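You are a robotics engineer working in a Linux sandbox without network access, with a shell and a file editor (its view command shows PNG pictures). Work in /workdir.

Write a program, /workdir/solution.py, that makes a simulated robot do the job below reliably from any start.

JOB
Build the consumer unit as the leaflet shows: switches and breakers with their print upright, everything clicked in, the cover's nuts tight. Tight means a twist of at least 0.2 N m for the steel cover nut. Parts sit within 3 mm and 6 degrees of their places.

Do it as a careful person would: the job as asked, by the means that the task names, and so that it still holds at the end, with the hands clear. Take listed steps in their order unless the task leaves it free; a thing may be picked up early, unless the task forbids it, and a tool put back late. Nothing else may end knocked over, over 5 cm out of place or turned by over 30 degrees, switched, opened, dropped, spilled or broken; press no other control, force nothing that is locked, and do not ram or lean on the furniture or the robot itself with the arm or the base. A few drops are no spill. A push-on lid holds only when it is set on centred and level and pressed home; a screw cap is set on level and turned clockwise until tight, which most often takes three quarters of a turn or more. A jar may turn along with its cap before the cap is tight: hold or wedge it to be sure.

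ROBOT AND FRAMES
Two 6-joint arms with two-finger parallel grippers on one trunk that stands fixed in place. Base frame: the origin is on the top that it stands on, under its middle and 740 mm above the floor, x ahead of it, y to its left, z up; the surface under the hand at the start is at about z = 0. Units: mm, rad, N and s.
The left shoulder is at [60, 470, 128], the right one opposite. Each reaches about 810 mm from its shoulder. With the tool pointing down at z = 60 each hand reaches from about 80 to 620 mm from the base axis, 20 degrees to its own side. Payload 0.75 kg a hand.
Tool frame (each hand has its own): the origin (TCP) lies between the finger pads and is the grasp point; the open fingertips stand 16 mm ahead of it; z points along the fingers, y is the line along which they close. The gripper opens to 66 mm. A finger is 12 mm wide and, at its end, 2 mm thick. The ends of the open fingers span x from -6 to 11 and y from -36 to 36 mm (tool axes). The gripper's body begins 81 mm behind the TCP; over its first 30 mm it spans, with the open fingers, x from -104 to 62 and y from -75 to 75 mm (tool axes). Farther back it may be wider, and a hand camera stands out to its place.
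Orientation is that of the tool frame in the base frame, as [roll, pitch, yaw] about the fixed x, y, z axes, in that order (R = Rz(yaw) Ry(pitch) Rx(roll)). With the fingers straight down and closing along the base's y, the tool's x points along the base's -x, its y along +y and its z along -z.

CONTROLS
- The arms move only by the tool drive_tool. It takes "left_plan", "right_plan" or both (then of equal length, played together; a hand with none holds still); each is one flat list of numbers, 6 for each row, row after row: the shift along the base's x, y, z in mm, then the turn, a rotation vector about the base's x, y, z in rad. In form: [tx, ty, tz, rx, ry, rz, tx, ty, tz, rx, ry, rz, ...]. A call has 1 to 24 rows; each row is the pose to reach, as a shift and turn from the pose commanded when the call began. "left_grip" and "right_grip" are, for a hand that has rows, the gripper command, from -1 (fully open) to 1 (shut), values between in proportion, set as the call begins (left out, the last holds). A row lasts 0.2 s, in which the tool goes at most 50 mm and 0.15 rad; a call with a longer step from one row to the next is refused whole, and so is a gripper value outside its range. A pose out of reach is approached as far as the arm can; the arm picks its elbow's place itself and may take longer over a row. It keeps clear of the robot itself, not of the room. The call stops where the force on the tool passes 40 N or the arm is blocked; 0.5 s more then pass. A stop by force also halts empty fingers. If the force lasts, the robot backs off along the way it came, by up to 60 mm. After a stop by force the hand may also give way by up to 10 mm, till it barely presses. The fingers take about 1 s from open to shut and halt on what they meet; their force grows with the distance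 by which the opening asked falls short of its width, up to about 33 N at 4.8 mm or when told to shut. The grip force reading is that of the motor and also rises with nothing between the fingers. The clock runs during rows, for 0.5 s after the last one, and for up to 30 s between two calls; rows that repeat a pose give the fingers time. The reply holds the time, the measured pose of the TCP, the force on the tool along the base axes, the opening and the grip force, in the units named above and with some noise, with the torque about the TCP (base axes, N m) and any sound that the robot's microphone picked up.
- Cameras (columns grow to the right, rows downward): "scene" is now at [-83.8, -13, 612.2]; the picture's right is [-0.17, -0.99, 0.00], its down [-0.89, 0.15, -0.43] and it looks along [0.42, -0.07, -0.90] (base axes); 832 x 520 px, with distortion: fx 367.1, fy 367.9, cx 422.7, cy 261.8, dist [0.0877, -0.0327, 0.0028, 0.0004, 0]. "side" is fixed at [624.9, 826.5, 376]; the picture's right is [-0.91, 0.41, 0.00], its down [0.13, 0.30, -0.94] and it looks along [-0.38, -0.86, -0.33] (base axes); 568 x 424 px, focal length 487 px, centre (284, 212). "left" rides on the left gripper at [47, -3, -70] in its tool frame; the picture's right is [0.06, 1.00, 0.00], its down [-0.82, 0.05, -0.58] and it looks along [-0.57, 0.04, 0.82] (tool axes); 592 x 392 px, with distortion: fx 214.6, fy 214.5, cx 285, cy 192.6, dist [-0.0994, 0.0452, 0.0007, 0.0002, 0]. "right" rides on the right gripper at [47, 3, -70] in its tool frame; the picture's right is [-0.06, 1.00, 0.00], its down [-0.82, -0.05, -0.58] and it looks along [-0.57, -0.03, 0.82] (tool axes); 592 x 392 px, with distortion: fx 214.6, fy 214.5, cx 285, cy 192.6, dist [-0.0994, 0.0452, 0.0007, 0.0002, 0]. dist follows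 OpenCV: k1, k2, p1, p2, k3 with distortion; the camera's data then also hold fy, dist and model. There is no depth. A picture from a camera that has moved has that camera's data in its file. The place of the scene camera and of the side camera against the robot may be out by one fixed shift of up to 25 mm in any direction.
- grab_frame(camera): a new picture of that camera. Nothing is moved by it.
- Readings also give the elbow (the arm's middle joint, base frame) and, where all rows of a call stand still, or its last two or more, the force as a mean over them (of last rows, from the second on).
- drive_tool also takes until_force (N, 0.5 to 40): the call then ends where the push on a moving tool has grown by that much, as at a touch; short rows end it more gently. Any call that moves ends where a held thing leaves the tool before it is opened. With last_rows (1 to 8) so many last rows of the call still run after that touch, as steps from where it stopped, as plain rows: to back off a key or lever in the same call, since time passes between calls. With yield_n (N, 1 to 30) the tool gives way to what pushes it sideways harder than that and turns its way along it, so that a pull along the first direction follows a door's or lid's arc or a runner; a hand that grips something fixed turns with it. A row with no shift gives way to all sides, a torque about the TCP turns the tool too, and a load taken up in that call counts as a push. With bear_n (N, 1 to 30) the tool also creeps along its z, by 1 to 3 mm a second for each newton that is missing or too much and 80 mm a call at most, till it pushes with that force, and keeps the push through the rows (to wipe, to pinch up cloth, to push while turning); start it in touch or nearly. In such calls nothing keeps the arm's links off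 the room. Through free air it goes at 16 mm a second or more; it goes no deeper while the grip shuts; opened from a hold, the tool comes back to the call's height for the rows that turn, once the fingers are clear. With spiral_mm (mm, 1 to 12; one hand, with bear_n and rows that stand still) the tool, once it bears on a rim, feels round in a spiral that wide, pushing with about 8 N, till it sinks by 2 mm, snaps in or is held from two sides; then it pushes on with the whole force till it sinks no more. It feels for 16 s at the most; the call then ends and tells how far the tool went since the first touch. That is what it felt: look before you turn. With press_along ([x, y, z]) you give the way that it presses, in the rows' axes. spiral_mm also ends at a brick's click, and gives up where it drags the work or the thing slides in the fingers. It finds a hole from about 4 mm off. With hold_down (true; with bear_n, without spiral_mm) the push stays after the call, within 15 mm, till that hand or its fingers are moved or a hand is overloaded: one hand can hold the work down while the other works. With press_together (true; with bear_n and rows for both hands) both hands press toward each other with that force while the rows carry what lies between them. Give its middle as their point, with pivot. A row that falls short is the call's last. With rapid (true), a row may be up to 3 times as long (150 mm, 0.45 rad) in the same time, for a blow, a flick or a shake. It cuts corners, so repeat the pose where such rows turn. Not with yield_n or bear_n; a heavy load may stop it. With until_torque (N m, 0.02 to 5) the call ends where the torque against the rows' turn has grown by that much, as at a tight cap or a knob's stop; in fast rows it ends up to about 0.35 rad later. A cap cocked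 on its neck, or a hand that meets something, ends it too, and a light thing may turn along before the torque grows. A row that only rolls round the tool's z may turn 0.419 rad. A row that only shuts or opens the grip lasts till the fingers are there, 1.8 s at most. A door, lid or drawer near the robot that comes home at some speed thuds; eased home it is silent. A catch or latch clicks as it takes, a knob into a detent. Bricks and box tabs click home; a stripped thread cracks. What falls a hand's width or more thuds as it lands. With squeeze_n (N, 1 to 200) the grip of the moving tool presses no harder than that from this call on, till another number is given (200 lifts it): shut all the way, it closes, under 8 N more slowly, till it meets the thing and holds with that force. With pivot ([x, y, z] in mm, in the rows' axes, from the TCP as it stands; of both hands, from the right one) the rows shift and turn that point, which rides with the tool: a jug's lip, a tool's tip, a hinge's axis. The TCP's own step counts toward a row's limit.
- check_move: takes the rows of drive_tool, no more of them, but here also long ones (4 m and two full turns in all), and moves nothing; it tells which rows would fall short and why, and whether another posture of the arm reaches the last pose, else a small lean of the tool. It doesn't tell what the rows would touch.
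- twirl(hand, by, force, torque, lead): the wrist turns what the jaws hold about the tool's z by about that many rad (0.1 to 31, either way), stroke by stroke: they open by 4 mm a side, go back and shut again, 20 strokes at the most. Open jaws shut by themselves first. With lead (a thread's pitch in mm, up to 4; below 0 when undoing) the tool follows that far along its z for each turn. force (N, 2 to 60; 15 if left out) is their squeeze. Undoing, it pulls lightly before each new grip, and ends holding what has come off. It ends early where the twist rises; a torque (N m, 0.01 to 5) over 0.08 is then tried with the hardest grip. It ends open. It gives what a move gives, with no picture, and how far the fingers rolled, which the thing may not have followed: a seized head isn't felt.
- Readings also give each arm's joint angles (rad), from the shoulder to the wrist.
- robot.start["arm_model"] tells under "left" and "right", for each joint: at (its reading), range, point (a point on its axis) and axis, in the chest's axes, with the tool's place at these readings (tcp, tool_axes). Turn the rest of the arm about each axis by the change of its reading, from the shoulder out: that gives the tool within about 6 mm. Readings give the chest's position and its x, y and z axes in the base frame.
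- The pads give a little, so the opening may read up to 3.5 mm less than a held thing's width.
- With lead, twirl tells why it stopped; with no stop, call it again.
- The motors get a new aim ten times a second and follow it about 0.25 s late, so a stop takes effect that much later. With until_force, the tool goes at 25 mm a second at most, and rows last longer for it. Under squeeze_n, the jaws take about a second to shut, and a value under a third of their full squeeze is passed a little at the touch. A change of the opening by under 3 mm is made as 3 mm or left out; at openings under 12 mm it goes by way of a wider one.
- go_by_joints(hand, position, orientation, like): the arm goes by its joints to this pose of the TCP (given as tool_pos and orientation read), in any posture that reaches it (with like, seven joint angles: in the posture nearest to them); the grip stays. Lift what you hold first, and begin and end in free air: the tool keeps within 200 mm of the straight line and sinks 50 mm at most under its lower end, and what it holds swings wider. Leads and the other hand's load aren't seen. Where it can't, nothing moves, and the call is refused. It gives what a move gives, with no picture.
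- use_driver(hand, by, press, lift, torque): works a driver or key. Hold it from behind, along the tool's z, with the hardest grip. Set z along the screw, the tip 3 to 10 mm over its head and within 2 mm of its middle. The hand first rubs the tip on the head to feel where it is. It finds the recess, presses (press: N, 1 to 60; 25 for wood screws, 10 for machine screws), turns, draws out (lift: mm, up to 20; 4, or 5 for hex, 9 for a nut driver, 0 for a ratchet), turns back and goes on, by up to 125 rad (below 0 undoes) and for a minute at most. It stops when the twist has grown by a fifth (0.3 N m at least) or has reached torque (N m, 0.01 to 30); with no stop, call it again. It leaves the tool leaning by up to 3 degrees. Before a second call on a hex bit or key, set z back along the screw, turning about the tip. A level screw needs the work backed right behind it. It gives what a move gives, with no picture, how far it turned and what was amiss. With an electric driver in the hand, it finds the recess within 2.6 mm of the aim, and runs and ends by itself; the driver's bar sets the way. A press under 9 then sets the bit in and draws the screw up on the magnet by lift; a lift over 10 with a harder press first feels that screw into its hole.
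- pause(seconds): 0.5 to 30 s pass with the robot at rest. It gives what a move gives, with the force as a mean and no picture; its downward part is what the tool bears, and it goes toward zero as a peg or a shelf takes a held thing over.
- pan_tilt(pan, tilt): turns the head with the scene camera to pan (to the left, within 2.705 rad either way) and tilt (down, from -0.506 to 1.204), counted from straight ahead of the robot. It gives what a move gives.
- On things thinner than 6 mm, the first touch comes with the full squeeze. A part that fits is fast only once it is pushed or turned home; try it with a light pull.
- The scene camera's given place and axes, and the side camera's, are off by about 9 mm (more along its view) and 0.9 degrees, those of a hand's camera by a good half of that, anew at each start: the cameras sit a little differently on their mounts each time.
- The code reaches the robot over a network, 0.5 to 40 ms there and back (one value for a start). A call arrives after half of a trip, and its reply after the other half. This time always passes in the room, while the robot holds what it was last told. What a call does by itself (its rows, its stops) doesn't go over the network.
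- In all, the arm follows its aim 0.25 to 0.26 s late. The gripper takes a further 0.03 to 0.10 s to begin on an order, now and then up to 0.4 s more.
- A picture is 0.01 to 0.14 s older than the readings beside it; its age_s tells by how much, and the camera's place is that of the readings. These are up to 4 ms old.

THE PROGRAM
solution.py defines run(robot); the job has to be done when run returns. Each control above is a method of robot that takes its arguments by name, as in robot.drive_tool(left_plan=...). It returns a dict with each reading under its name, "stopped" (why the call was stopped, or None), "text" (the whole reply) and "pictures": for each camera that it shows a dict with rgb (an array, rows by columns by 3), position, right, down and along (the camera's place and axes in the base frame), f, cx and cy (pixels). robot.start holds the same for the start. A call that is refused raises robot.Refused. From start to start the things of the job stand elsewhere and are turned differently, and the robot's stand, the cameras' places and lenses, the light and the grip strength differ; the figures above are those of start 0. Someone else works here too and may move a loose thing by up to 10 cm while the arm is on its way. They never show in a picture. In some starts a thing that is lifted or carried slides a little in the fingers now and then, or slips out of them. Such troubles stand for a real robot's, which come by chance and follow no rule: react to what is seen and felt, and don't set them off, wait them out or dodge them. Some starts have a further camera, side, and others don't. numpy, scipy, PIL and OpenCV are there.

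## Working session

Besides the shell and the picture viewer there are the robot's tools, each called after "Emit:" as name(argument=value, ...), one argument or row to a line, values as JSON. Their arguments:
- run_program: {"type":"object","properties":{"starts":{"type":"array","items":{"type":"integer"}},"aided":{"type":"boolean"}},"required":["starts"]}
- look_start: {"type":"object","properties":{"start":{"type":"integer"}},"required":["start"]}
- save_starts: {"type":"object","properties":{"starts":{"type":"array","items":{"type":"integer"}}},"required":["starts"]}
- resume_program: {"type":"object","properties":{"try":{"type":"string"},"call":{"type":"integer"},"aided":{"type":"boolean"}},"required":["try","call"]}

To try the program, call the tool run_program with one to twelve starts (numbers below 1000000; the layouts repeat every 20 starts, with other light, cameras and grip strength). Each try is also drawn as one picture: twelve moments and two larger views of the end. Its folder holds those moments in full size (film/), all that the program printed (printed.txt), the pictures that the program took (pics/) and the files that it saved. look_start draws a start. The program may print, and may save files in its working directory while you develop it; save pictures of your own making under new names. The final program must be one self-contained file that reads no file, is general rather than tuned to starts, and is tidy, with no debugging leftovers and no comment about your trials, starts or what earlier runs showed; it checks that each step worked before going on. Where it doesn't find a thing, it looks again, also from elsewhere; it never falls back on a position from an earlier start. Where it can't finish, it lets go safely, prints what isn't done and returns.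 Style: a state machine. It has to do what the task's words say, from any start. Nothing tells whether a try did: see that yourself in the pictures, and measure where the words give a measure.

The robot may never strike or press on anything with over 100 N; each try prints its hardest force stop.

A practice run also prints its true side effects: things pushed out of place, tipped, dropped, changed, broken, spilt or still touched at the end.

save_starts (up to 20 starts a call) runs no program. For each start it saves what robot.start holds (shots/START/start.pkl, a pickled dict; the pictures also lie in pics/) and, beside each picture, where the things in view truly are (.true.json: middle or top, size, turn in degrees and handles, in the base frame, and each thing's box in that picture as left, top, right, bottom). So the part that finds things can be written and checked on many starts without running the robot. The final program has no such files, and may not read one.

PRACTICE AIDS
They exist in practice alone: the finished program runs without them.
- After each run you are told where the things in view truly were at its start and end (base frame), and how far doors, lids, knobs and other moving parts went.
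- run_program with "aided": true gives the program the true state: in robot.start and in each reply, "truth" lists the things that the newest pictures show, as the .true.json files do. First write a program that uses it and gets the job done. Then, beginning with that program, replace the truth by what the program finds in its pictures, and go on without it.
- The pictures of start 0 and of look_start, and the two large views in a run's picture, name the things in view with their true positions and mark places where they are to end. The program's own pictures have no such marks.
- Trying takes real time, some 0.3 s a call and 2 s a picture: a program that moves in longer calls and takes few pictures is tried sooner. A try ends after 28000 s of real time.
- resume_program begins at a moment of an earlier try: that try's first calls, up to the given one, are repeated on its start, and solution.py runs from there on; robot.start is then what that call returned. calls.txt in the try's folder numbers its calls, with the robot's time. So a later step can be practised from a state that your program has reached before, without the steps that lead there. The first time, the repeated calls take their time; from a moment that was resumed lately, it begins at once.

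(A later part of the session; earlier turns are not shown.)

```bash
cd /workdir; cat src/h_plan.py src/i_arm.py
```

```text
# ---------------------------------------------------------------- planning the grips

# Corners of the hand that come nearest to the ground, and where the hands meet to pass a part over.
HAND_CORNERS = np.vstack([corners for corners, _ in HAND_BODY])
MEETING_POINTS = np.array([(290, 0, 170), (230, 0, 200), (330, 0, 230)])
Move = collections.namedtuple('Move', 'action arm grip station taker', defaults=[None])


def strain(side, tools, ground):
    """What poses of the tool cost the arm, with no regard to things in the way; infinite if it can't take them."""
    cost = np.full(tools.shape[:-2], np.inf)
    lowest = (tools[..., 2, :3] @ HAND_CORNERS.T).min(-1) + tools[..., 2, 3]
    likely = (tools[..., 2, 2] < 0.1) & (lowest > ground + 8)
    q = joints_for(side, tools[likely])
    tilt, room = np.arccos(np.clip(-tools[likely][:, 2, 2], -1, 1)), leeway(q)
    cost[likely] = np.where(room > 0, 1 + 0.5 * tilt ** 2 + 5 * np.maximum(0, 1.1 - q[:, 2]) ** 2
                            + 8 * np.maximum(0, 0.25 - room) ** 2, np.inf)
    return cost


def reach_in(kind, tool):
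    """How far the fingertips of a grip reach past the part's nearest edge between them."""
    points = apply(inverse(tool), kind.beads)
    return TIP[2] - points[np.abs(points[:, 0] - TIP[0]) < 16, 2].min()


def free_spots(scene, room, kind):
    """Flat and roomy spots, to the left, in the middle and to the right, where a part can be set down."""
    spots = np.mgrid[130:420:15, -360:361:15].reshape(2, -1).T
    around = turns(np.arange(12) * pi / 6, 2)[:, :2, 0] * (0.85 * kind.shape.radius + 6)
    spots = spots[np.ptp(scene.ground(spots[:, None] + around), axis=1) == 0]
    beads = np.pad(spots, ((0, 0), (0, 1)), constant_values=20)[:, None] + 0.0
    gaps = Room(lambda points: -np.inf, room.obstacles).clearance(beads, np.array([kind.shape.radius + 25]))
    spots, gaps = spots[gaps > -15], gaps[gaps > -15]
    return [spots[(norm(spots - aim, axis=1) - 2.5 * gaps).argmin()]
            for aim in ((210, 0), (250, 190), (250, -190)) if len(spots)]


class Planner:
    """Finds the cheapest chain of picks, set-downs and hand-overs that brings a part to its seat.

    Its graph joins holds (an arm with a grip) to the poses at which they can take or leave the part,
    and these to places, which gather the poses that look the same. Edges are checked for collisions
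    only once they lie on the cheapest path.
    """

    def __init__(self, scene, arms, thing, seat):
        self.arms, self.kind, self.room = arms, thing.kind, Room.of(scene, thing)
        kind, holder = thing.kind, next((arm for arm in arms if arm.held is thing), None)
        self.grips = list(kind.grips) + ([holder.actual_grip()] if holder else [])
        places = [scene.base.pose @ seat, self.levelled(thing)]
        places += [kind.resting(R, spot, scene.ground(spot)) for spot in free_spots(scene, self.room, kind)
                   for R in kind.stances[~kind.rare]]
        self.poses = (np.array(places)[:, None] @ kind.same).reshape(-1, 4, 4)
        self.place = np.repeat(np.arange(len(places)), len(kind.same))
        self.holds = list(itertools.product(arms, self.grips))

        cost = self.strains(self.poses, scene.ground(self.poses[:, :3, 3]))
        cost[:, self.place == 0] += np.array([grip.seating for _, grip in self.holds])[:, None]
        usable = np.array([not holder or grip is not self.grips[-1] or arm is holder for arm, grip in self.holds])
        cost[~usable] = np.inf
        if holder:
            self.start = arms.index(holder) * len(self.grips) + len(self.grips) - 1
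            cost[:, self.place == 1] = np.inf
        else:
            self.start = len(self.holds) + len(self.poses) + 1
        hold, at = np.nonzero(np.isfinite(cost))
        weight = cost[hold, at]
        for i in np.flatnonzero((self.place[at] == 1) | (hold == self.start)):
            arm, grip = self.holds[hold[i]]
            weight[i] += 0.1 * norm(joints_for(arm.side, self.poses[at[i]] @ grip.tool) - arm.q)
        edges = [(hold, len(self.holds) + at, weight), (len(self.holds) + np.arange(len(self.poses)),
                 len(self.holds) + len(self.poses) + self.place, np.full(len(self.poses), 0.01))]
        if kind in BARS:
            edges.append(self.hand_overs(usable))
        rows, columns, weights = map(np.concatenate, zip(*edges))
        self.graph = csr_matrix((weights, (rows, columns)), shape=(len(self.holds) + len(self.poses) + len(places),) * 2)
        self.checked = {}

    @staticmethod
    def levelled(thing):
        """A thing's pose; a round one is turned about its axis till its y is level."""
        T = thing.pose
        return T @ pose(rot_z(math.atan2(T[2, 1], T[2, 0]))) if thing.kind.round else T

    def strains(self, poses, ground):
        tools = poses @ np.array([grip.tool for grip in self.grips])[:, None]
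        return np.vstack([strain(arm.side, tools, ground) for arm in self.arms])

    def hand_overs(self, usable):
        """The edges between holds of the two arms that can meet in the air, each at an own part of the bar."""
        self.meetings = np.array([pose(R, MEETING_POINTS[i % 3]) @ same for i, R in enumerate(
            Rotation.random(450, np.random.default_rng(3)).as_matrix()) for same in self.kind.same[:1]])
        self.meeting_cost = self.strains(self.meetings, 70)
        self.meeting_cost[~usable] = np.inf
        left, right = np.split(self.meeting_cost, 2)
        along = np.array([apply(grip.tool, TIP)[0] for grip in self.grips])
        cost = np.where(np.abs(along[:, None] - along) > 20, (left[:, None] + right).min(2), np.inf)
        a, b = np.nonzero(np.isfinite(cost))
        return a, b + len(self.grips), cost[a, b] + 0.5

    def check(self, a, b):
        """The stations that an edge stands for, and what they add to its cost."""
        arm, grip = self.holds[a]
        if b >= len(self.holds):
            at = b - len(self.holds)
            station = Station(self.room, arm.side, self.kind, self.poses[at], grip, 1.0 if self.place[at] else -1.0)
            return {a: station}, station.cost
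        for i in np.argsort(self.meeting_cost[a] + self.meeting_cost[b])[:3]:
            stations = {}
            for own, other in ((a, b), (b, a)):
                (arm, grip), (partner, its_grip) = self.holds[own], self.holds[other]
                posture = Posture(partner.side, joints_for(partner.side, self.meetings[i] @ its_grip.tool))
                stations[own] = Station(self.room.with_arm(posture, its_grip.width), arm.side, self.kind,
                                        self.meetings[i], grip, 4.0, lifts=False)
            if np.isfinite(cost := stations[a].cost + stations[b].cost):
                return stations, cost
        return None, np.inf

    def chain(self):
        """The nodes of the cheapest path that is free of collisions, or None."""
        goal = len(self.holds) + len(self.poses)
        for _ in range(400):
            cost, before = dijkstra(self.graph, directed=False, indices=goal, return_predecessors=True)
            if cost[self.start] > 100:
                return None
            nodes = [self.start]
            while nodes[-1] != goal:
                nodes.append(before[nodes[-1]])
            self.cost = cost[self.start]
            fresh = [edge for edge in map(tuple, map(sorted, itertools.pairwise(nodes)))
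                     if edge[0] < len(self.holds) and edge not in self.checked]
            if not fresh:
                return nodes
            for edge in fresh:
                self.checked[edge], extra = self.check(*edge)
                self.graph[edge] += min(extra, 1000)
                if np.isinf(extra):
                    break
            else:
                if len(self.checked) > 40:
                    return nodes
        return None

    def next_move(self):
        nodes = self.chain()
        if nodes is None:
            return None
        if self.start >= len(self.holds):
            hold, action = nodes[2], 'pick'
            return Move(action, *self.holds[hold], self.checked[hold, nodes[1]][hold])
        stations = self.checked[tuple(sorted(nodes[:2]))]
        if nodes[1] < len(self.holds):
            return Move('hand over', *self.holds[self.start], stations[self.start],
                        Move('pick', *self.holds[nodes[1]], stations[nodes[1]]))
        action = 'set down' if self.place[nodes[1] - len(self.holds)] else 'seat'
        return Move(action, *self.holds[self.start], stations[self.start])


# ---------------------------------------------------------------- driving the arms

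STIFFNESS = np.array([43, 265, 227, 78, 37, 10.4])
RUB, RUB_PER_LOAD = np.array([4.5, 3.5, 2.5, 5, 3.7, 6.7]) / 1000, np.array([0, 1.5, 2.2, 0, 0, 0]) / 1000
AIM_NOISE = 0.0025
WOBBLE = spread(1.2, 0.35)
SUBSETS = np.array(list(itertools.product((0, 1), repeat=6)))


class Setback(Exception):
    """Something did not go as it should."""


class Lag:
    """How far an arm's joints trail their aims, by their load and by friction; learnt as they move."""

    def __init__(self):
        self.gains = np.tile([0.0, 1.0, 1.0], (6, 1))
        self.doubt = np.tile(np.diag([0.002, 0.2, 0.3]) ** 2, (6, 1, 1))

    @staticmethod
    def terms(loads, way):
        return np.column_stack([np.ones(6), -0.75 * loads / STIFFNESS, (RUB + RUB_PER_LOAD * np.abs(loads)) * way])

    def at(self, loads, way):
        return (self.terms(loads, way) * self.gains).sum(1)

    def learn(self, loads, way, lag):
        terms, surprise = self.terms(loads, way), np.clip(lag - self.at(loads, way), -0.01, 0.01)
        for j in np.flatnonzero(np.abs(way) > 0.9):
            self.doubt[j] += np.diag([0.0003, 0.005, 0.02]) ** 2
            across = self.doubt[j] @ terms[j]
            gain = across / (terms[j] @ across + AIM_NOISE ** 2)
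            self.gains[j] += gain * surprise[j]
            self.doubt[j] -= np.outer(gain, across)


class Arm:
    """An arm with its gripper and camera. Its joint angles q are those that give the tool's true pose."""

    def __init__(self, rig, side):
        belief, start = rig.scene.belief, rig.robot.start
        self.rig, self.side, self.lag = rig, side, Lag()
        self.held = self.grip = self.commanded = None
        self.linkage = Linkage(belief, side)
        self.wobble = Frame(belief, np.eye(4), WOBBLE, self.linkage)
        self.tool = Frame(belief, np.eye(4), spread(1.2, 0.35), self.wobble)
        self.read(start)
        mount = inverse(self.reading) @ camera_pose(start['pictures'][side])
        into = lever(np.zeros(3), mount[:3, :3])
        self.camera = Camera(belief, side, mount, into @ spread((5, 5, 9), 0.5) @ into.T, self.tool)
        self.home = joints_for(side, pose(pointing(0), SHOULDERS[side] * (5, 1, 1.8)))

    @property
    def q(self):
        return joints_for(self.side, self.tool.pose)

    def read(self, reply):
        self.opening, self.force = reply[f'{self.side}_gripper_width'], np.array(reply[f'{self.side}_force'])
        self.reading = pose(Rotation.from_euler('xyz', reply[f'{self.side}_orientation']).as_matrix(),
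                            reply[f'{self.side}_tool_pos'])
        q = joints_for(self.side, self.reading)
        moved = norm(q - self.linkage.q)
        self.linkage.read(q)
        if moved > 0.005:
            kept = math.exp(-moved / 2)
            self.wobble.local = blend(np.eye(4), self.wobble.local, kept)
            self.wobble.belief.fade(self.wobble, kept, WOBBLE * (1 - kept ** 2) + spread(0.15, 0.05))

    def beads(self):
        hand = hand_beads(round(self.opening))
        return np.vstack([hand, carried(self.held.kind, self.held.local)]) if self.held else hand

    def shapes(self):
        posture = self.linkage.posture
        return [(HAND_SHAPE, self.tool.pose), (fingers(self.opening), self.tool.pose),
                (FOREARM_SHAPE, pose(posture.forearm, posture.elbow))]

    def actual_grip(self):
        """The grip as the part truly sits in the fingers; it won't do for seating if the part has slid far."""
        tool = inverse(self.held.local)
        slid = norm(apply(tool, TIP) - apply(self.grip.tool, TIP)) > 9 or tool[2, 2] > -0.62
        return Grip(tool, self.grip.width, np.inf if slid else self.grip.seating)

    def send(self, poses, **options):
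        """Commands the tool's readings through poses, a row each, and tells why it stopped short if it did."""
        rows, last = [], self.commanded
        for T in poses:
            step = difference(T, last)
            count = math.ceil(max(norm(step[:3]) / 49, norm(step[3:]) / 0.145, 0.5))
            rows, last = rows + [nudged(last, step * (i + 1) / count) for i in range(count)], T
        while rows:
            plan = [difference(T, self.commanded) for T in rows[:24]]
            plan = list(itertools.takewhile(lambda row: norm(row[3:]) < 2.3, plan))
            reply = self.rig.call('drive_tool', **{f'{self.side}_plan': np.ravel(plan).tolist()}, **options)
            if reply['stopped']:
                self.commanded = self.reading
                return reply['stopped']
            self.commanded, rows = rows[len(plan) - 1], rows[len(plan):]
        return None

    def drive(self, readings, ways, free=True):
        """Drives the joints through readings, aiming past them by their lag."""
        aims = [q + self.lag.at(Posture(self.side, q).loads(), way) for q, way in zip(readings, ways)]
        if stopped := self.send(Posture(self.side, aims + aims[-1:]).tool):
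            raise Setback(f'the {self.side} arm stopped: {stopped}')
        if free:
            self.lag.learn(self.linkage.loads, ways[-1], aims[-1] - self.linkage.q)

    def readings_for(self, tools):
        q = joints_for(self.side, tools @ inverse(self.wobble.local @ self.tool.local))
        return q - [self.linkage.offsets(Posture(self.side, row).loads()) for row in q]

    def jump(self, q):
        """Goes straight to joint readings, which also settles what the arm was last told."""
        T, sign = Posture(self.side, q).tool, -np.sign(SHOULDERS[self.side][1])
        self.rig.call('go_by_joints', hand=self.side, position=T[:3, 3].tolist(),
                      orientation=Rotation.from_matrix(T[:3, :3]).as_euler('xyz').tolist(),
                      like=np.insert(q * (sign, 1, 1, sign, 1, sign), 2, 0).tolist())
        self.commanded = T

    def follow(self, path, pace, free=True):
        """Follows joint angles at a pace in mm a row, given for each of them, easing in and out."""
        lengths = norm(np.diff(path, axis=0) * levers(self.side, path), axis=1)
        steps = np.array([difference(B, A) for A, B in itertools.pairwise(Posture(self.side, path).tool)])
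        time = np.append(0, np.cumsum(1e-6 + np.max([lengths / np.broadcast_to(pace, len(path))[1:],
                                                     norm(steps[:, :3], axis=1) / 43, norm(steps[:, 3:], axis=1) / 0.13], 0)))
        shares = np.cumsum([0.5] + [1] * max(0, math.ceil(time[-1] - 1.12)) + [0.5, 0.12])
        rows = np.column_stack([np.interp(shares / shares[-1] * time[-1], time, q) for q in path.T])
        readings = self.readings_for(Posture(self.side, rows).tool)
        steps = np.diff([self.linkage.q, *readings], axis=0)
        steps[-1] += steps[-2]
        self.drive(readings, np.clip(steps / 0.002, -1, 1), free)

    def glide(self, goals, pace=12, free=True):
        """Moves the tool along straight lines to one pose after another."""
        line = [self.tool.pose]
        for goal in goals:
            line += [blend(line[-1], goal, share) for share in np.linspace(0, 1, 9)[1:]]
        path = joints_for(self.side, np.array(line))
        if leeway(path).min() < -0.15:
            raise Setback(f'the {self.side} arm can not go there')
        self.follow(path, pace, free)

    def align(self, frame, goal, tolerance, tries=6):
        """Nudges a frame that rides on the tool to a pose, by the fewest joints that will do."""
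        weights = lever(np.zeros(3), goal[:3, :3].T) / tolerance[:, None]
        for _ in range(tries):
            error = weights @ difference(goal, frame.pose)
            if np.abs(error).max() < 1:
                break
            slopes = weights @ self.linkage.posture.jacobian(frame.pose[:3, 3]) * SUBSETS[1:, None]
            steps = np.linalg.solve(slopes.transpose(0, 2, 1) @ slopes + 100 * np.eye(6), (error @ slopes)[..., None])
            left = ((error - (slopes @ steps)[..., 0]) ** 2).sum(1) + (slopes ** 2).sum((1, 2)) * AIM_NOISE ** 2 / 2
            step = steps[left.argmin(), :, 0]
            self.drive([self.linkage.q + step], [np.sign(step)])
        return np.abs(weights @ difference(goal, frame.pose)).max()

    def bear(self, readings, point, force):
        """Aims the joints, at the readings where they stand, so that they push with a force at a point."""
        torques = force @ self.linkage.posture.jacobian(point)[:3] / 1000
        aims = readings + torques / STIFFNESS + self.lag.at(self.linkage.loads, 0.5 * np.tanh(torques / 0.3))
        return self.send([blend(self.commanded, Posture(self.side, aims).tool, share) for share in (0.5, 1, 1)])

    def jaws(self, opening):
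        self.send([self.commanded], **{f'{self.side}_grip': 1 - 2 * min(opening, OPEN) / OPEN})


class Rig:
    """The robot's controls, with what they tell kept up to date."""

    def __init__(self, robot, scene):
        self.robot, self.scene, self.heard = robot, scene, []
        self.arms = [Arm(self, side) for side in SHOULDERS]
        self.head = Camera(scene.belief, 'scene', np.eye(4), spread(16, 1))

    def call(self, control, **arguments):
        try:
            reply = getattr(self.robot, control)(**arguments)
        except self.robot.Refused as refusal:
            raise Setback(f'{control} was refused: {refusal}')
        for arm in self.arms:
            arm.read(reply)
        self.heard += [line for line in reply['text'].splitlines() if line.startswith('heard:')]
        return reply

    def other(self, arm):
        return self.arms[arm is self.arms[0]]

    def room(self, arm, without=None):
        """What an arm has to keep clear of."""
        other = self.other(arm)
        return Room.of(self.scene, without or arm.held).with_arm(Posture(other.side, other.q), other.opening)

    def travel(self, arm, goal):
        """Takes an arm to joint angles by a way that keeps clear, after the other arm has made room."""
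        other = self.other(arm)
        if not other.held and goal is not arm.home and norm(other.q - other.home) > 0.2:
            self.travel(other, other.home)
        room, beads = self.room(arm), arm.beads()
        corners = route(room, arm.side, arm.q, goal, beads)
        if corners is None:
            raise Setback(f'the {arm.side} arm finds no clear way')
        path = sampled(arm.side, corners, 14)
        arm.follow(path, np.clip(2 * room.clearance(*beads_at(arm.side, path, beads)) - 5, 12, 55))

    def aim_at(self, point, distance, arms):
        """Points the handiest of these arms at a point, from a distance, and returns it."""
        tools = np.array([pose(R, point - R @ (-0.2 * distance, 0, distance)) for R in (
            pointing(facing, lean) for facing in np.arange(12) * pi / 6 for lean in (0, 0.3, 0.6, 0.9))])
        options = []
        for arm in arms:
            q = joints_for(arm.side, tools)
            costs = strain(arm.side, tools, 0) + 0.15 * norm(q - arm.q, axis=1)
            options += [(cost, arm, goal) for cost, goal in zip(costs, q) if np.isfinite(cost)]
        for _, arm, goal in sorted(options, key=lambda option: option[0]):
            if Room.of(self.scene, arm.held).clearance(*beads_at(arm.side, goal[None], arm.beads()))[0] > 22:
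                self.travel(arm, goal)
                if arm.opening < OPEN - 3 and not arm.held:
                    arm.jaws(OPEN)
                return arm
        if distance > 300:
            raise Setback('no hand can look there')
        return self.aim_at(point, distance + 40, arms)

    def shoot(self, camera):
        return self.robot.grab_frame(camera=camera.name)['pictures'][camera.name]

    def overview(self, pan, tilt):
        """A view from the head, turned that way."""
        self.call('pan_tilt', pan=pan, tilt=tilt)
        shot, robot = self.shoot(self.head), [shape for arm in self.arms for shape in arm.shapes()]
        self.head.put(camera_pose(shot), spread(16, 1))
        view = View(self.scene, self.head, shot, robot)
        self.head.balance(view.picture.colours(view.over_table()))
        return View(self.scene, self.head, shot, robot)

    def look(self, arm, calibrate=False):
        """A view from a hand; to calibrate is to find its fingers and its colour cast in it first."""
        shot, robot = self.shoot(arm.camera), self.other(arm).shapes()
        view = View(self.scene, arm.camera, shot, robot)
        if calibrate:
            fit = find_fingers(view.picture, arm.opening, inverse(arm.camera.local))
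            if fit.match > 0.6:
                view.take(arm.tool, fit)
            arm.camera.balance(view.picture.colours(view.over_table()))
            view = View(self.scene, arm.camera, shot, robot)
        into = inverse(arm.camera.local)
        view.picture.blank_out(view.picture.covered([apply(into, c) for c, _ in finger_solids(arm.opening)], 3))
        return view
```

```bash
cd /workdir; cat src/j_job.py; cat dev/devrun.py dev/hooks.py dev/replay.py dev/ed.py dev/mk.py dev/x_survey.py tmp/sv.py
```

```text
# ---------------------------------------------------------------- the job

SWEEP = [(x, y) for y in (0, 250, -250, 420, -420) for x in (400, 230, 540)]
HEAD_AIMS = ((0.0, 1.0), (0.35, 0.95), (-0.35, 0.95))
PRESSES = (18, 25, 30, 34)


class Job:
    """The state machine: each state is a method that does one thing and returns the next state."""

    def __init__(self, robot):
        self.scene = Scene()
        self.rig = Rig(robot, self.scene)
        self.steps, self.thing, self.move = list(STEPS), None, None
        self.spent = collections.Counter()

    def run(self):
        state = self.prepare
        while state:
            self.spent[state.__name__] += 1
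            if self.spent[state.__name__] > 12:
                state = self.finish
            try:
                state = state()
            except Setback as setback:
                print(f'Setback: {setback}')
                state = self.recover

    @property
    def seat_pose(self):
        return self.scene.base.pose @ self.steps[0][1]

    # Finding things

    def prepare(self):
        """Clears the head's view, and finds the mat, the base and the parts in it."""
        scene = self.scene
        for arm in self.rig.arms:
            arm.jump(arm.home)
        view = self.rig.overview(*HEAD_AIMS[(self.spent['prepare'] - 1) % len(HEAD_AIMS)])
        if not scene.bench and (sighting := view.find_bench()):
            scene.bench = view.adopt(sighting)
        if scene.bench:
            view.take_stock(TABLE.mean(0), 620, False)
        return self.calibrate if scene.base else self.prepare

    def calibrate(self):
        """Lets each hand find its fingers and the base, which ties the cameras and the arms together."""
        for arm in self.rig.arms:
            for distance in (190, 150, 220):
                self.rig.aim_at(self.scene.base.middle - 30 * UP, distance, [arm])
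                if self.rig.look(arm, calibrate=True).track(self.scene.base, 0.8):
                    break
            else:
                raise Setback(f'the {arm.side} hand does not see the base')
        return self.choose

    def choose(self):
        """Picks the part for the next step, leaving its like to the last seat of that kind."""
        if not self.steps:
            return self.finish
        kind, scene = self.steps[0][0], self.scene
        family = next(family for family in FAMILIES if kind in family)
        things = [thing for thing in scene.loose() if thing.kind is kind] or [
            thing for thing in scene.loose() if thing.kind in family and not thing.inspected and scene.missing(thing.kind) < 0]
        if not things:
            return self.search
        last = scene.base.pose @ [seat for other, seat in self.steps if other is kind][-1]
        self.thing = min(things, key=lambda thing: thing.middle @ (last - self.seat_pose)[:3, 3])
        return self.inspect

    def search(self):
        """Looks for a missing part: from the head, or with the hands all over the table, in turn."""
        kind, scene, rig = self.steps[0][0], self.scene, self.rig
        if self.spent['search'] % 2:
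            for arm in rig.arms:
                rig.travel(arm, arm.home)
            rig.overview(*HEAD_AIMS[self.spent['search'] // 2 % len(HEAD_AIMS)]).take_stock(TABLE.mean(0), 620, True)
            return self.choose
        for spot in SWEEP:
            view = rig.look(rig.aim_at(np.append(spot, 0), 170, rig.arms))
            view.take_stock(np.array(spot), 170, True)
            if any(thing.kind is kind for thing in scene.loose()):
                break
        return self.choose

    def inspect(self):
        """Has a close look at the part and at what stands round it."""
        thing, scene = self.thing, self.scene
        view = self.rig.look(self.rig.aim_at(thing.middle, 90 + 0.5 * thing.kind.shape.radius, self.rig.arms))
        if not view.find_again(thing, 20):
            scene.things.remove(thing)
            view.take_stock(thing.middle, 130, True)
            return self.choose
        for other in [scene.base, *scene.loose()]:
            if other is not thing and norm(other.middle - thing.middle) < 70 + other.kind.shape.radius:
                view.track(other)
        thing.inspected = True
        return self.plan if thing.kind is self.steps[0][0] else self.choose

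    # Moving a part

    def plan(self):
        self.move = Planner(self.scene, self.rig.arms, self.thing, self.steps[0][1]).next_move()
        if not self.move:
            raise Setback(f'no way was found to move the {self.thing.kind.name}')
        return getattr(self, self.move.action)

    def pick(self):
        move, thing, rig = self.move, self.thing, self.rig
        tool = inverse(thing.pose) @ move.station.tool
        rig.travel(move.arm, move.station.empty.path[-1])
        if not rig.look(move.arm).track(thing):
            return self.inspect
        station = Station(rig.room(move.arm, thing), move.arm.side, thing.kind,
                          thing.pose @ tool @ inverse(move.grip.tool), move.grip, 0.0)
        if np.isinf(station.cost):
            return self.plan
        self.grasp(move.arm, move.grip, station)
        move.arm.follow(np.vstack([move.arm.q, station.laden.path[1:]]), 12)
        self.watch(move.arm)
        return self.plan

    def grasp(self, arm, grip, station):
        """Brings the open fingers round the part, under the camera's eye, and shuts them."""
        thing, tool = self.thing, inverse(self.thing.pose) @ station.tool
        arm.jaws(station.opening)
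        for short in (reach_in(thing.kind, tool) + 4, 3):
            arm.glide([thing.pose @ shifted(tool, -short * tool[:3, 2])])
            if not self.rig.look(arm).track(thing):
                raise Setback(f'the {thing.kind.name} is not where it was')
            if short > 3:
                arm.align(arm.tool, thing.pose @ shifted(tool, -short * tool[:3, 2]), sizes((2.5, 1.5, 4), 2.5), 3)
        arm.align(arm.tool, thing.pose @ tool, sizes((1.0, 1.2, 1.3), 1.5))
        arm.jaws(0)
        if not -4.5 < arm.opening - grip.width < 3:
            raise Setback(f'the fingers shut to {arm.opening} mm on the {thing.kind.name}')
        held = inverse(arm.tool.pose) @ thing.pose
        centred = rot_between(held[:3, :3] @ tool[:3, 1], Y)
        held = pose(centred) @ shifted(held, -Y * apply(held, tool[:3, 3])[1])
        if thing.parent:
            self.rig.other(arm).held = None
        thing.put(held, spread((1.5, 0.5, 1.5), (1.5, 4, 1.5)), arm.tool)
        arm.held, arm.grip = thing, grip

    def watch(self, arm, things=()):
        """Checks that the part is still in the fingers, measures how it sits there, and tracks other things."""
        thing, view = arm.held, self.rig.look(arm)
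        thing.loosen(spread((0.5, 0.1, 0.5), (0.3, 1.5, 0.3)))
        if not view.track(thing):
            thing.loosen(spread((5, 0.5, 5), (3, 15, 3)))
            if not view.track(thing) and arm.opening < arm.grip.width - 4.5:
                raise Setback(f'the {thing.kind.name} has left the fingers')
        return [view.track(other) for other in things]

    def let_go(self, arm, gap):
        """Opens the fingers and draws them off the part."""
        thing, width = self.thing, arm.grip.width
        arm.jaws(width + gap)
        arm.held = None
        way = Exit(self.rig.room(arm, thing), arm.side, thing.kind, thing.pose, arm.tool.pose, arm.opening, False)
        if way.path is None:
            arm.glide([shifted(arm.tool.pose, -40 * arm.tool.pose[:3, 2])])
        else:
            arm.follow(way.path, 12)

    def set_down(self):
        arm, thing, at = self.move.arm, self.thing, self.move.station.at
        self.rig.travel(arm, self.move.station.laden.path[-1])
        self.watch(arm)
        arm.glide([shifted(at, 6 * UP) @ inverse(thing.local)])
        arm.align(thing, shifted(at, 6 * UP), sizes((5, 5, 3), (1.5, 1.5, 180)), 3)
        arm.glide([shifted(at, -2 * UP) @ inverse(thing.local)], 4, False)
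        thing.put(*self.scene.laid(thing.kind, at[:3, :3], thing.middle, 3, 4))
        self.let_go(arm, self.move.station.opening - arm.grip.width)
        return self.plan if self.rig.look(arm).track(thing) else self.inspect

    def hand_over(self):
        giver, (_, taker, grip, station, _), thing, rig = self.move.arm, self.move.taker, self.thing, self.rig
        rig.travel(giver, joints_for(giver.side, self.move.station.tool))
        self.watch(giver)
        station = Station(rig.room(taker, thing), taker.side, thing.kind, thing.pose, grip, 1.0, lifts=False)
        if np.isinf(station.cost):
            return self.plan
        rig.travel(taker, station.empty.path[-1])
        if not rig.look(taker).track(thing):
            raise Setback(f'the {taker.side} hand does not see the {thing.kind.name}')
        self.grasp(taker, grip, Station(rig.room(taker, thing), taker.side, thing.kind, thing.pose, grip, 1.0, lifts=False))
        self.let_go(giver, 12)
        self.watch(taker)
        return self.plan

    # Building it in

    def seat(self):
        """Lowers the part into its seat, lining it up just above what guides it in."""
        arm, thing, base = self.move.arm, self.thing, self.scene.base
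        kind, seat = thing.kind, inverse(base.pose) @ self.move.station.at
        aside, above = 6 * X * (kind in MODULES), (kind.entry + 3) * UP

        def over(offset):
            return base.pose @ shifted(seat, offset)

        self.rig.travel(arm, self.move.station.laden.path[-1])
        self.find_seat(arm)
        height = (inverse(base.pose) @ thing.pose - seat)[2, 3]
        arm.glide([over(aside + up) @ inverse(thing.local) for up in (max(height - 10, above[2] + 8) * UP, above + 3 * UP)])
        for _ in range(3):
            for _ in range(3):
                self.find_seat(arm)
                before = arm.linkage.q
                arm.align(thing, over(above), kind.tolerance)
                if norm(arm.linkage.q - before) < 0.02:
                    break
            arm.glide([over(-UP) @ inverse(thing.local)], 5, False)
            if difference(thing.pose, over(0))[2] < kind.proud + 2:
                return self.tighten if kind is NUT else self.press
            arm.glide([over(above) @ inverse(thing.local)], 5)
        raise Setback(f'the {kind.name} does not go into its seat')

    def find_seat(self, arm):
        base = self.scene.base
        seated = [thing for thing in self.scene.things if thing.parent is base]
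        base.loosen(spread((0.3, 0.3, 0), (0, 0, 0.1)))
        if not any(self.watch(arm, [base, *seated[-1:]])):
            raise Setback('the base is not where it was')

    def press(self):
        arm, thing, heard = self.move.arm, self.thing, len(self.rig.heard)
        for force in PRESSES:
            arm.bear(arm.linkage.q, thing.middle, -force * UP)
            if len(self.rig.heard) > heard:
                break
        arm.bear(arm.linkage.q, thing.middle, -2 * UP)
        return self.release

    def tighten(self):
        return self.release

    def release(self):
        thing, base = self.thing, self.scene.base
        thing.put(inverse(base.pose) @ self.move.station.at, spread(2, 3), base)
        self.let_go(self.move.arm, 10)
        return self.check

    def check(self):
        thing, base = self.thing, self.scene.base
        view = self.rig.look(self.move.arm)
        base.loosen(spread((1, 1, 0), (0, 0, 0.4)))
        view.track(base)
        view.track(thing)
        self.steps.pop(0)
        self.spent.clear()
        return self.choose

    def recover(self):
        return None

    def finish(self):
        for arm in self.rig.arms:
            self.rig.travel(arm, arm.home)
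        return None


def run(robot):
    Job(robot).run()
"""dev wrapper: runs the src with logging; solution.py is a stub while developing"""
import os,sys,time,pickle,traceback,re
os.environ['OMP_NUM_THREADS']=os.environ['OPENBLAS_NUM_THREADS']='1'
sys.path.insert(0,'/workdir/dev')
import mk,watch
class Rec:
    def __init__(s,robot,f):
        s._r=robot; s.Refused=robot.Refused; s.start=robot.start; s.f=f; s.n=0; s.last=robot.start; s.truth=robot.start.get('truth'); s.t=robot.start.get('t',0); s.dump('start',{},robot.start)
    def dump(s,name,args,reply):
        if s.f is None: return
        r=dict(reply); r['pictures']={c:{k:v for k,v in p.items() if k!='rgb'} for c,p in reply.get('pictures',{}).items()}
        pickle.dump((name,args,r),s.f); s.f.flush()
    def __getattr__(s,name):
        def call(**a):
            try: r=getattr(s._r,name)(**a)
            except s.Refused as e:
                s.dump(name,a,{'refused':str(e)}); raise
            s.n+=1; s.dump(name,a,r); s.truth=r.get('truth') or s.truth
            if 't' in r: s.last=r; s.t=r['t']
            return r
        return call
def main(robot,script,seconds=4000):
    watch.watchdog(seconds); real=sys.stdout; sys.stdout=open('out.txt','w',buffering=1); t=time.process_time()
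    ns={'START':int(re.search(r'start(\d+)',os.getcwd()).group(1))}
    try:
        open('src.py','w').write(mk.source()); exec(compile(mk.source(),'src.py','exec'),ns)
        ns['ROBOT']=Rec(robot,open('replies.pkl','wb'))
        for f in ('/workdir/dev/hooks.py',script):
            open('dev_'+os.path.basename(f),'w').write(open(f).read()); exec(compile(open(f).read(),f,'exec'),ns)
        ns['experiment'](ns['ROBOT'])
    except Exception: traceback.print_exc(file=sys.stdout)
    finally:
        print('END cpu %.0f'%(time.process_time()-t)); sys.stdout.flush(); sys.stdout=real
"""logging hooks, exec'd in the src namespace (ROBOT = recording robot)"""
import time as _time, pickle as _pickle
np.set_printoptions(suppress=True,precision=1,linewidth=200,floatmode='fixed')
KEY={'base':BASE,'cover':COVER,'grommet':GROMMET,'busbar':BUSBAR,'earth':EARTH_BAR,'neutral':NEUTRAL_BAR,'main':MAIN_SWITCH,'trip':TRIP_SWITCH,'yellow b':YELLOW,'blue b':BLUE,'green b':GREEN,'blanking':BLANK}
def kind_of(t): return next((k for a,k in KEY.items() if a in t['name']),None)
def fs(d): return '[%.1f %.1f %.1f|%.1f %.1f %.1f]'%(*d[:3],*np.degrees(d[3:]))
def true_of(thing):
    c=[t for t in ROBOT.truth or [] if kind_of(t) is thing.kind]
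    return min(c,key=lambda t:norm(thing.middle-t['centre'])) if c else None
def vs_truth(thing):
    t=true_of(thing)
    return '' if t is None else 'err%s tilt %.0f/%.0f'%(thing.middle-t['centre'],np.degrees(np.arccos(np.clip(thing.pose[2,2],-1,1))),t['tilt'])
def wrap(cls,name):
    old=getattr(cls,name)
    def deco(f):
        @functools.wraps(old)
        def new(*a,**k): return f(old,*a,**k)
        setattr(cls,name,new)
    return deco
for _n in [n for n in vars(Job) if n in 'prepare calibrate choose search inspect plan pick set_down hand_over seat press push tighten release check recover finish relocate clear undo'.split()]:
    @wrap(Job,_n)
    def _(old,self):
        c=_time.process_time(); print('== %s  #%d t%.0f'%(old.__name__,ROBOT.n,ROBOT.t),self.thing.kind.name if self.thing and old.__name__!='choose' else '')
        try: return old(self)
        finally:
            if old.__name__=='plan' and self.move:
                m=self.move; print('   ->',m.action,m.arm.side,'grip z',m.grip.tool[:3,2],'w',m.grip.width,'tilt %.0f'%np.degrees(np.arccos(-m.station.tool[2,2])),'at',m.station.tool[:3,3],'tight %.1f'%m.station.empty.tightest,'q',np.degrees(joints_for(m.arm.side,m.station.tool)).round())
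            if _time.process_time()-c>3: print('   cpu %.1f'%(_time.process_time()-c))
@wrap(View,'sight')
def _(old,self,thing,*a,**k):
    s=old(self,thing,*a,**k); keep(self,s); return s
SIGHTS=[]; KEEP=1
def keep(view,s):
    s.n=ROBOT.n; SIGHTS.append(s); del SIGHTS[:-KEEP]
    if KEEP>1:
        import copy; s.picture=copy.copy(view.picture); s.picture.maps={}
@wrap(View,'track')
def _(old,self,thing,*a,**k):
    before=inverse(self.camera.pose)@thing.pose; ok=old(self,thing,*a,**k); s=SIGHTS[-1]; d=difference(inverse(self.camera.pose)@thing.pose,before); R=before[:3,:3].T
    print('   %s #%d %s m%.2f c%.2f n%.0f'%('track' if ok else 'LOST ',ROBOT.n,thing.kind.name[:8],s.fit.match,s.surface.match,s.fit.support),fs(np.r_[R@d[:3],R@d[3:]]),vs_truth(thing)); return ok
@wrap(View,'adopt')
def _(old,self,s,*a,**k):
    th=old(self,s,*a,**k); keep(self,s)
    print('   adopt #%d %s m%.2f c%.2f n%.0f'%(ROBOT.n,s.kind.name,s.fit.match,s.surface.match,s.fit.support),th.middle,vs_truth(th)); return th
@wrap(Arm,'align')
def _(old,self,frame,goal,*a,**k):
    n=ROBOT.n; R=lever(np.zeros(3),goal[:3,:3].T); d=R@difference(frame.pose,goal); r=old(self,frame,goal,*a,**k)
    print('   align',fs(d),'->',fs(R@difference(frame.pose,goal)),'%d nudges'%(ROBOT.n-n)); return r
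@wrap(Arm,'bear')
def _(old,self,*a,**k):
    p=self.tool.pose[:3,3].copy(); r=old(self,*a,**k); print('   bear',a[-1],'read',self.force,'|%.0f|'%norm(self.force),'moved',self.tool.pose[:3,3]-p,r or ''); return r
@wrap(Arm,'jaws')
def _(old,self,w,*a,**k):
    r=old(self,w,*a,**k)
    if w==0: print('   shut',self.opening)
    return r
@wrap(Rig,'call')
def _(old,self,control,**k):
    n=len(self.heard); r=old(self,control,**k)
    if r['stopped'] or len(self.heard)>n: print('   !! #%d'%ROBOT.n,control,r['stopped'] or '',self.heard[n:])
    return r
def dump_scene(scene,name='scene.pkl'):
    _pickle.dump([(t.kind.name,t.pose) for t in scene.things],open(name,'wb'))
_ff=find_fingers
def find_fingers(picture,opening,guess):
    f=_ff(picture,opening,guess); print('   fingers m%.2f'%f.match,fs(difference(f.pose,guess))); return f
"""offline replay of a dev run: ns=replay(run, upto=call) runs the present src on the recorded replies"""
import os,sys,pickle,re,glob,traceback
os.environ['OMP_NUM_THREADS']=os.environ['OPENBLAS_NUM_THREADS']='1'
sys.path.insert(0,'/workdir/dev')
import mk,devrun,cv2,numpy as np
class Done(BaseException): pass
class Tape:
    class Refused(Exception): pass
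    def __init__(s,run,upto,loose):
        s.run=run; s.R=mk.replies(run); s.i=0; s.n=0; s.upto=upto; s.start=s.R[0][2]; s.loose=loose
        s.files=sorted((f for f in glob.glob(f'/workdir/runs/{run}/pics/*.png') if '/000_' not in f),key=lambda f:int(os.path.basename(f).split('_')[0]))
    def __getattr__(s,name):
        def call(**a):
            if s.i+1>=len(s.R) or s.n>=s.upto: raise Done()
            n,b,r=s.R[s.i+1]
            if s.loose and name!='grab_frame':
                if n=='grab_frame': return dict(s.last,text='')
            while s.loose and name=='grab_frame' and n!=name:
                s.i+=1; s.n+='refused' not in r
                if 'refused' not in r:
                    s.last=r
                    for arm in s.arms(): arm.read(r)
                if s.i+1>=len(s.R): raise Done()
                n,b,r=s.R[s.i+1]
            if n!=name or a.get('camera')!=b.get('camera'): print('DIVERGED at',s.n+1,name,a.get('camera'),'vs',n,b.get('camera')); raise Done()
            s.i+=1
            if 'refused' in r: raise s.Refused(r['refused'])
            s.n+=1; s.last=r if 't' in r else getattr(s,'last',None)
            r=dict(r,pictures={c:dict(p,rgb=cv2.imread(s.files.pop(0))[...,::-1].copy()) for c,p in r['pictures'].items()})
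            return r
        return call
def replay(run,upto=10**6,old=False,keep=60,quiet=0,script=None,pre=None,loose=True):
    d=f'/workdir/runs/{run}'; ns={'START':int(re.search(r'start(\d+)',run).group(1))}; os.chdir('/workdir/tmp')
    if old: exec(compile(open(d+'/src.py').read(),d+'/src.py','exec'),ns)
    else: mk.load_src(ns)
    tape=Tape(run,upto,loose); ns['ROBOT']=rec=devrun.Rec(tape,None)
    class Count:
        def __get__(s,o,t): return tape.n
        def __set__(s,o,v): pass
    rec.__class__=type('R',(devrun.Rec,),{'n':Count()})
    if pre: pre(ns)
    exec(open('/workdir/dev/hooks.py').read(),ns); ns['KEEP']=keep
    init=ns['Job'].__init__
    def grab(self,*a): init(self,*a); ns['JOB']=self
    ns['Job'].__init__=grab; tape.arms=lambda: ns['JOB'].rig.arms
    f=script or [f for f in glob.glob(d+'/dev_x*.py')][0]; exec(compile(open(f).read(),f,'exec'),ns)
    import builtins
    ns['print']=lambda *a,**k: builtins.print(*a,**k) if tape.n>=quiet else None
    try: ns['experiment'](rec)
    except Done: pass
    os.chdir('/workdir'); return ns
def draw(ns,sights,size=(520,380),cols=3,pad=20,gamma=None):
    from mont import montage
    ims=[];L=[]
    for s in sights:
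        pic=s.picture; f=s.fit
        a=pic.project(ns['apply'](f.pose,f.shape.hull)); lo=np.clip(a.min(0)-pad,0,(pic.width-30,pic.height-30)); hi=np.clip(a.max(0)+pad,lo+30,(pic.width,pic.height))
        sc=min(size[0]/(hi-lo)[0],size[1]/(hi-lo)[1],6)
        import copy; q=copy.copy(pic)
        if gamma: q.rgb=(np.clip(pic.rgb,0,255)/255)**gamma*255
        ims.append(mk.overlay(q,[f],sc,(*lo,*hi))[:size[1],:size[0]]); L.append('%s %s m%.2f'%(getattr(s,'n',''),s.kind.name[:6],f.match))
    montage(ims,cols=cols,labels=L,out='/workdir/tmp/a.png')
def sub(f,a,b,n=1):
    f=f if '/' in f else '/workdir/src/'+f
    s=open(f).read(); assert s.count(a)>=1,(f,a); assert n==0 or s.count(a)==n,(f,a,s.count(a)); open(f,'w').write(s.replace(a,b))
"""loads the src parts as one namespace"""
import glob,sys,pickle,os,re
sys.path.insert(0,'/workdir/dev')
def source(upto='z'):
    return ''.join(open(f).read() for f in sorted(glob.glob('/workdir/src/*.py')) if os.path.basename(f)[0]<=upto)
def load_src(ns,upto='z'):
    for f in sorted(glob.glob('/workdir/src/*.py')):
        if os.path.basename(f)[0]<=upto: exec(compile(open(f).read(),f,'exec'),ns)
def load(run):
    import cv2,numpy as np
    L=pickle.load(open(f'/workdir/runs/{run}/log.pkl','rb'))
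    for e in L: e['pic']['rgb']=cv2.imdecode(np.frombuffer(e['pic']['rgb'],np.uint8),1)[...,::-1].copy()
    return L
def overlay(pic,fits,sc=2,crop=None,pad=25):
    import cv2,numpy as np
    im=cv2.resize(np.clip(pic.rgb,0,255).astype(np.uint8),None,fx=sc,fy=sc,interpolation=cv2.INTER_CUBIC); allp=[]
    for f in fits:
        o=f.outline
        if not len(o): continue
        px=pic.project(o.points@f.pose[:3,:3].T+f.pose[:3,3]); allp.append(px)
        hits=getattr(f,'hits',np.zeros(len(px)))
        if len(hits)!=len(px): hits=np.zeros(len(px))
        for p,hh,w in zip(px,hits,o.weight):
            c=((0,255,0) if w>.5 else (0,220,255)) if hh>.5 else (255,0,255)
            cv2.circle(im,tuple(np.round(((p+.5)*sc-.5)*8).astype(int)),7,c,-1,cv2.LINE_AA,3)
    if crop=='auto' and allp:
        a=np.vstack(allp); lo=np.maximum(a.min(0)-pad,0); hi=a.max(0)+pad; crop=(*lo,*hi)
    if crop is not None and crop!='auto': im=im[int(crop[1]*sc):int(crop[3]*sc),int(crop[0]*sc):int(crop[2]*sc)]
    return im
def replies(run):
    out=[]; f=open(f'/workdir/runs/{run}/replies.pkl','rb')
    while True:
        try: out.append(pickle.load(f))
        except Exception: return out
def experiment(robot):
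    job=Job(robot); scene=job.scene
    job.spent['prepare']=1; job.prepare(); job.calibrate()
    for thing in sorted(scene.loose(),key=lambda t:-t.middle[1]):
        job.thing=thing; job.steps=[(thing.kind,STEPS[0][1])]
        try: job.inspect()
        except Setback as e: print('SETBACK',e)
    print('missing',{k.name:scene.missing(k) for f in FAMILIES for k in f if scene.missing(k)})
    dump_scene(scene)
    for a in job.rig.arms: print(a.side,'lag',(a.lag.gains*(1000,1,1)).T.round(2).tolist(),'errors',a.linkage.errors*1000,'gains',a.camera.gains.round(2).tolist())
"""survey replays: prints what is wrong"""
import sys; sys.path.insert(0,'/workdir/dev')
from replay import *
import io,contextlib
TR=pickle.load(open('/workdir/tmp/truth.pkl','rb')); S=[]
for run in sys.argv[1:]:
    buf=io.StringIO()
    def pre(ns):
        ns['RUN']=run; old=ns['View'].find_again
        def fa(self,thing,*a):
            k=thing.kind; r=old(self,thing,*a); s=[s for s in ns['SIGHTS'] if s.n==ns['ROBOT'].n]
            s=s[-1] if r else s[0]
            if not r or s.fit.match<.8 or s.surface.match<.75: S.append(s); s.n='%s#%d%s'%(run[9:],s.n,'' if r else ' X')
            notes.append('%s%s%s%.2f/%.2f'%('' if r else 'X-',k.name[:3],'>'+thing.kind.name[:3] if thing.kind is not k else '',s.fit.match,s.surface.match)); return r
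        ns['View'].find_again=fa
    notes=[]
    with contextlib.redirect_stdout(buf): ns=replay(run,keep=8,pre=pre,script='/workdir/dev/x_survey_replay.py')
    open(f'/workdir/tmp/sv_{run}.txt','w').write(buf.getvalue())
    sc=ns['JOB'].scene; tr=[dict(t,kind=ns['kind_of'](t)) for t in TR[ns['START']%20]]; used=[]; bad=[]
    b=[t for t in tr if t['kind'] is ns['BASE']][0]; W=ns['pose'](ns['rot_z'](np.radians(b['yaw'])),(*b['centre'][:2],9))@ns['inverse'](sc.base.pose)
    for th in sc.loose():
        m=ns['apply'](W,th.middle); t=min(tr,key=lambda t:np.linalg.norm(m-t['centre'])); d=np.linalg.norm(m-t['centre']); tilt=np.degrees(np.arccos(np.clip(th.pose[2,2],-1,1)))
        if t['kind'] is th.kind and d<12:
            used.append(t)
            if abs(tilt-t['tilt'])>4 or abs(m[2]-t['centre'][2])>1.6: bad.append('%s%s tilt %.0f/%.0f dz %.1f'%(th.kind.name,'' if th.inspected else '?',tilt,t['tilt'],m[2]-t['centre'][2]))
        elif th.kind is ns['NUT'] and d>20: bad.append('nut%s t%.0f'%('' if th.inspected else '?',tilt))
        else: bad.append('FALSE %s%s %s (%s %.0f)'%(th.kind.name,'' if th.inspected else '?',m.round(),t['name'],d))
    print(run,*notes); print('    ',bad,'MISSED',[(t['name'],t['centre']) for t in tr if not any(t is u for u in used) and t is not b],flush=True)
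if S: draw(ns,S[:24],(260,200),6,pad=12,gamma=.8)
```

View /workdir/start0/pics/000_scene.png

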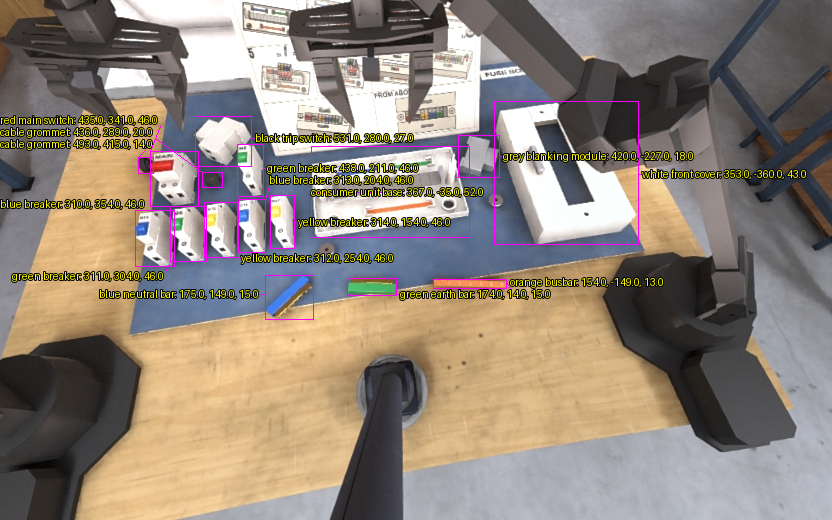

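```bash
cd /workdir; ls tmp/*.pkl runs; head -40 tmp/truth.txt; cat dev/x_survey_replay.py
```

```text
tmp/cal.pkl
tmp/col.pkl
tmp/fb.pkl
tmp/fmod.pkl
tmp/scene.pkl
tmp/scene1.pkl
tmp/scene10.pkl
tmp/scene12.pkl
tmp/scene15.pkl
tmp/scene17.pkl
tmp/scene19.pkl
tmp/scene2.pkl
tmp/scene3.pkl
tmp/scene6.pkl
tmp/scene8.pkl
tmp/truth.pkl

runs:
002_start1
003_start4
004_start4
005_start0
005_start11
005_start13
005_start2
006_start1
006_start2
006_start3
006_start5
007_start24
007_start4
007_start7
007_start8
008_start1
008_start2
008_start3
009_start1
009_start12
009_start14
009_start2
009_start3
009_start5
009_start6
009_start9
010_start0
011_start0
012_start1
012_start10
012_start12
012_start15
012_start17
012_start19
012_start2
012_start3
012_start6
012_start8
--- start 0
   black trip switch [531.0, 280.0, 27.0] [35.0, 82.0, 74.0] 68.0 90 [9.0, 44.0] 
   blue breaker [310.0, 354.0, 46.0] [17.0, 82.0, 74.0] -89.0 0 [9.0, 83.0] 
   blue breaker [313.0, 204.0, 46.0] [17.0, 82.0, 74.0] -89.0 0 [9.0, 83.0] 
   blue neutral bar [175.0, 149.0, 15.0] [80.0, 12.0, 25.0] -49.0 90 [9.0, 21.0] 
   cable grommet [436.0, 289.0, 20.0] [28.0, 28.0, 21.0] 113.0 0 [9.0, 30.0] 
   cable grommet [493.0, 415.0, 14.0] [28.0, 28.0, 21.0] -176.0 90 [-3.0, 30.0] 
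   consumer unit base [367.0, -35.0, 52.0] [280.0, 160.0, 85.0] -89.0 0 [9.0, 94.0] 
   green breaker [311.0, 304.0, 46.0] [17.0, 82.0, 74.0] -89.0 0 [9.0, 83.0] 
   green breaker [438.0, 211.0, 46.0] [17.0, 82.0, 74.0] -89.0 0 [9.0, 83.0] 
   green earth bar [174.0, 14.0, 15.0] [80.0, 12.0, 25.0] 79.0 90 [9.0, 21.0] 
   grey blanking module [420.0, -227.0, 18.0] [17.0, 82.0, 66.0] -128.0 90 [9.0, 26.0] 
   orange busbar [154.0, -149.0, 13.0] [124.0, 12.0, 14.0] -99.0 20 [0.0, 25.0] 
   red main switch [435.0, 341.0, 46.0] [35.0, 82.0, 74.0] -89.0 0 [9.0, 83.0] 
   white front cover [353.0, -360.0, 43.0] [280.0, 160.0, 68.0] 1.0 0 [9.0, 77.0] 
   yellow breaker [312.0, 254.0, 46.0] [17.0, 82.0, 74.0] -89.0 0 [9.0, 83.0] 
   yellow breaker [314.0, 154.0, 46.0] [17.0, 82.0, 74.0] -89.0 0 [9.0, 83.0] 
--- start 1
   black trip switch [288.0, 385.0, 25.0] [35.0, 82.0, 74.0] 89.0 89 [0.0, 50.0] 
   blue breaker [362.0, 181.0, 46.0] [17.0, 82.0, 74.0] -91.0 0 [9.0, 83.0] 
   blue breaker [365.0, 331.0, 46.0] [17.0, 82.0, 74.0] -91.0 0 [9.0, 83.0] 
   blue neutral bar [196.0, 66.0, 13.0] [80.0, 12.0, 25.0] 156.0 86 [0.0, 27.0] 
   cable grommet [242.0, 238.0, 20.0] [28.0, 28.0, 21.0] -144.0 0 [9.0, 30.0] 
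   cable grommet [578.0, 180.0, 20.0] [28.0, 28.0, 21.0] -42.0 0 [9.0, 30.0] 
   consumer unit base [409.0, -60.0, 52.0] [280.0, 160.0, 85.0] -91.0 0 [9.0, 94.0] 
   green breaker [364.0, 281.0, 46.0] [17.0, 82.0, 74.0] -91.0 0 [9.0, 83.0] 
   green breaker [487.0, 184.0, 46.0] [17.0, 82.0, 74.0] -91.0 0 [9.0, 83.0] 
   green earth bar [202.0, -194.0, 15.0] [80.0, 12.0, 25.0] -107.0 90 [9.0, 21.0] 
   grey blanking module [406.0, -245.0, 42.0] [17.0, 82.0, 66.0] -91.0 0 [9.0, 75.0] 
   orange busbar [255.0, -33.0, 16.0] [124.0, 12.0, 14.0] -35.0 0 [9.0, 23.0] 
   red main switch [565.0, 261.0, 27.0] [35.0, 82.0, 74.0] 90.0 90 [9.0, 44.0] 
   white front cover [328.0, -436.0, 43.0] [280.0, 160.0, 68.0] -135.0 0 [9.0, 77.0] 
   yellow breaker [362.0, 131.0, 46.0] [17.0, 82.0, 74.0] -91.0 0 [9.0, 83.0] 
   yellow breaker [363.0, 231.0, 46.0] [17.0, 82.0, 74.0] -91.0 0 [9.0, 83.0] 
--- start 2
   black trip switch [566.0, 231.0, 27.0] [35.0, 82.0, 74.0] 8.0 90 [9.0, 44.0] 
   blue breaker [363.0, 187.0, 46.0] [17.0, 82.0, 74.0] -91.0 0 [9.0, 83.0] 
   blue breaker [366.0, 337.0, 46.0] [17.0, 82.0, 74.0] -91.0 0 [9.0, 83.0] 
   blue neutral bar [197.0, 285.0, 12.0] [80.0, 12.0, 25.0] -67.0 104 [-2.0, 25.0] 
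   cable grommet [290.0, 338.0, 20.0] [28.0, 28.0, 21.0] 75.0 0 [9.0, 30.0] 
def experiment(robot):
    job=Job(robot); scene=job.scene; tape=robot._r
    job.spent['prepare']=1; job.prepare(); job.calibrate()
    while True:
        k=next((k for k in range(tape.i+1,len(tape.R)) if tape.R[k][0]=='grab_frame'),None)
        if k is None: break
        arm=job.rig.arms[tape.R[k][1]['camera']=='right']
        for j in range(tape.i+1,k):
            for a in job.rig.arms: a.read(tape.R[j][2])
        tape.n+=k-1-tape.i; tape.i=k-1
        def off(t):
            p=apply(inverse(arm.tool.pose),t.middle); return np.hypot(p[0]+(0.2 if RUN>'012' else 0)*p[2],p[1])
        thing=min(scene.loose(),key=off)
        if off(thing)>30:
            job.rig.look(arm); print('(skipped)'); continue
        job.rig.aim_at=lambda *a,**k: arm; job.thing=thing; job.steps=[(thing.kind,STEPS[0][1])]
        job.inspect()
    dump_scene(scene,'/workdir/tmp/scene%d.pkl'%START)
```

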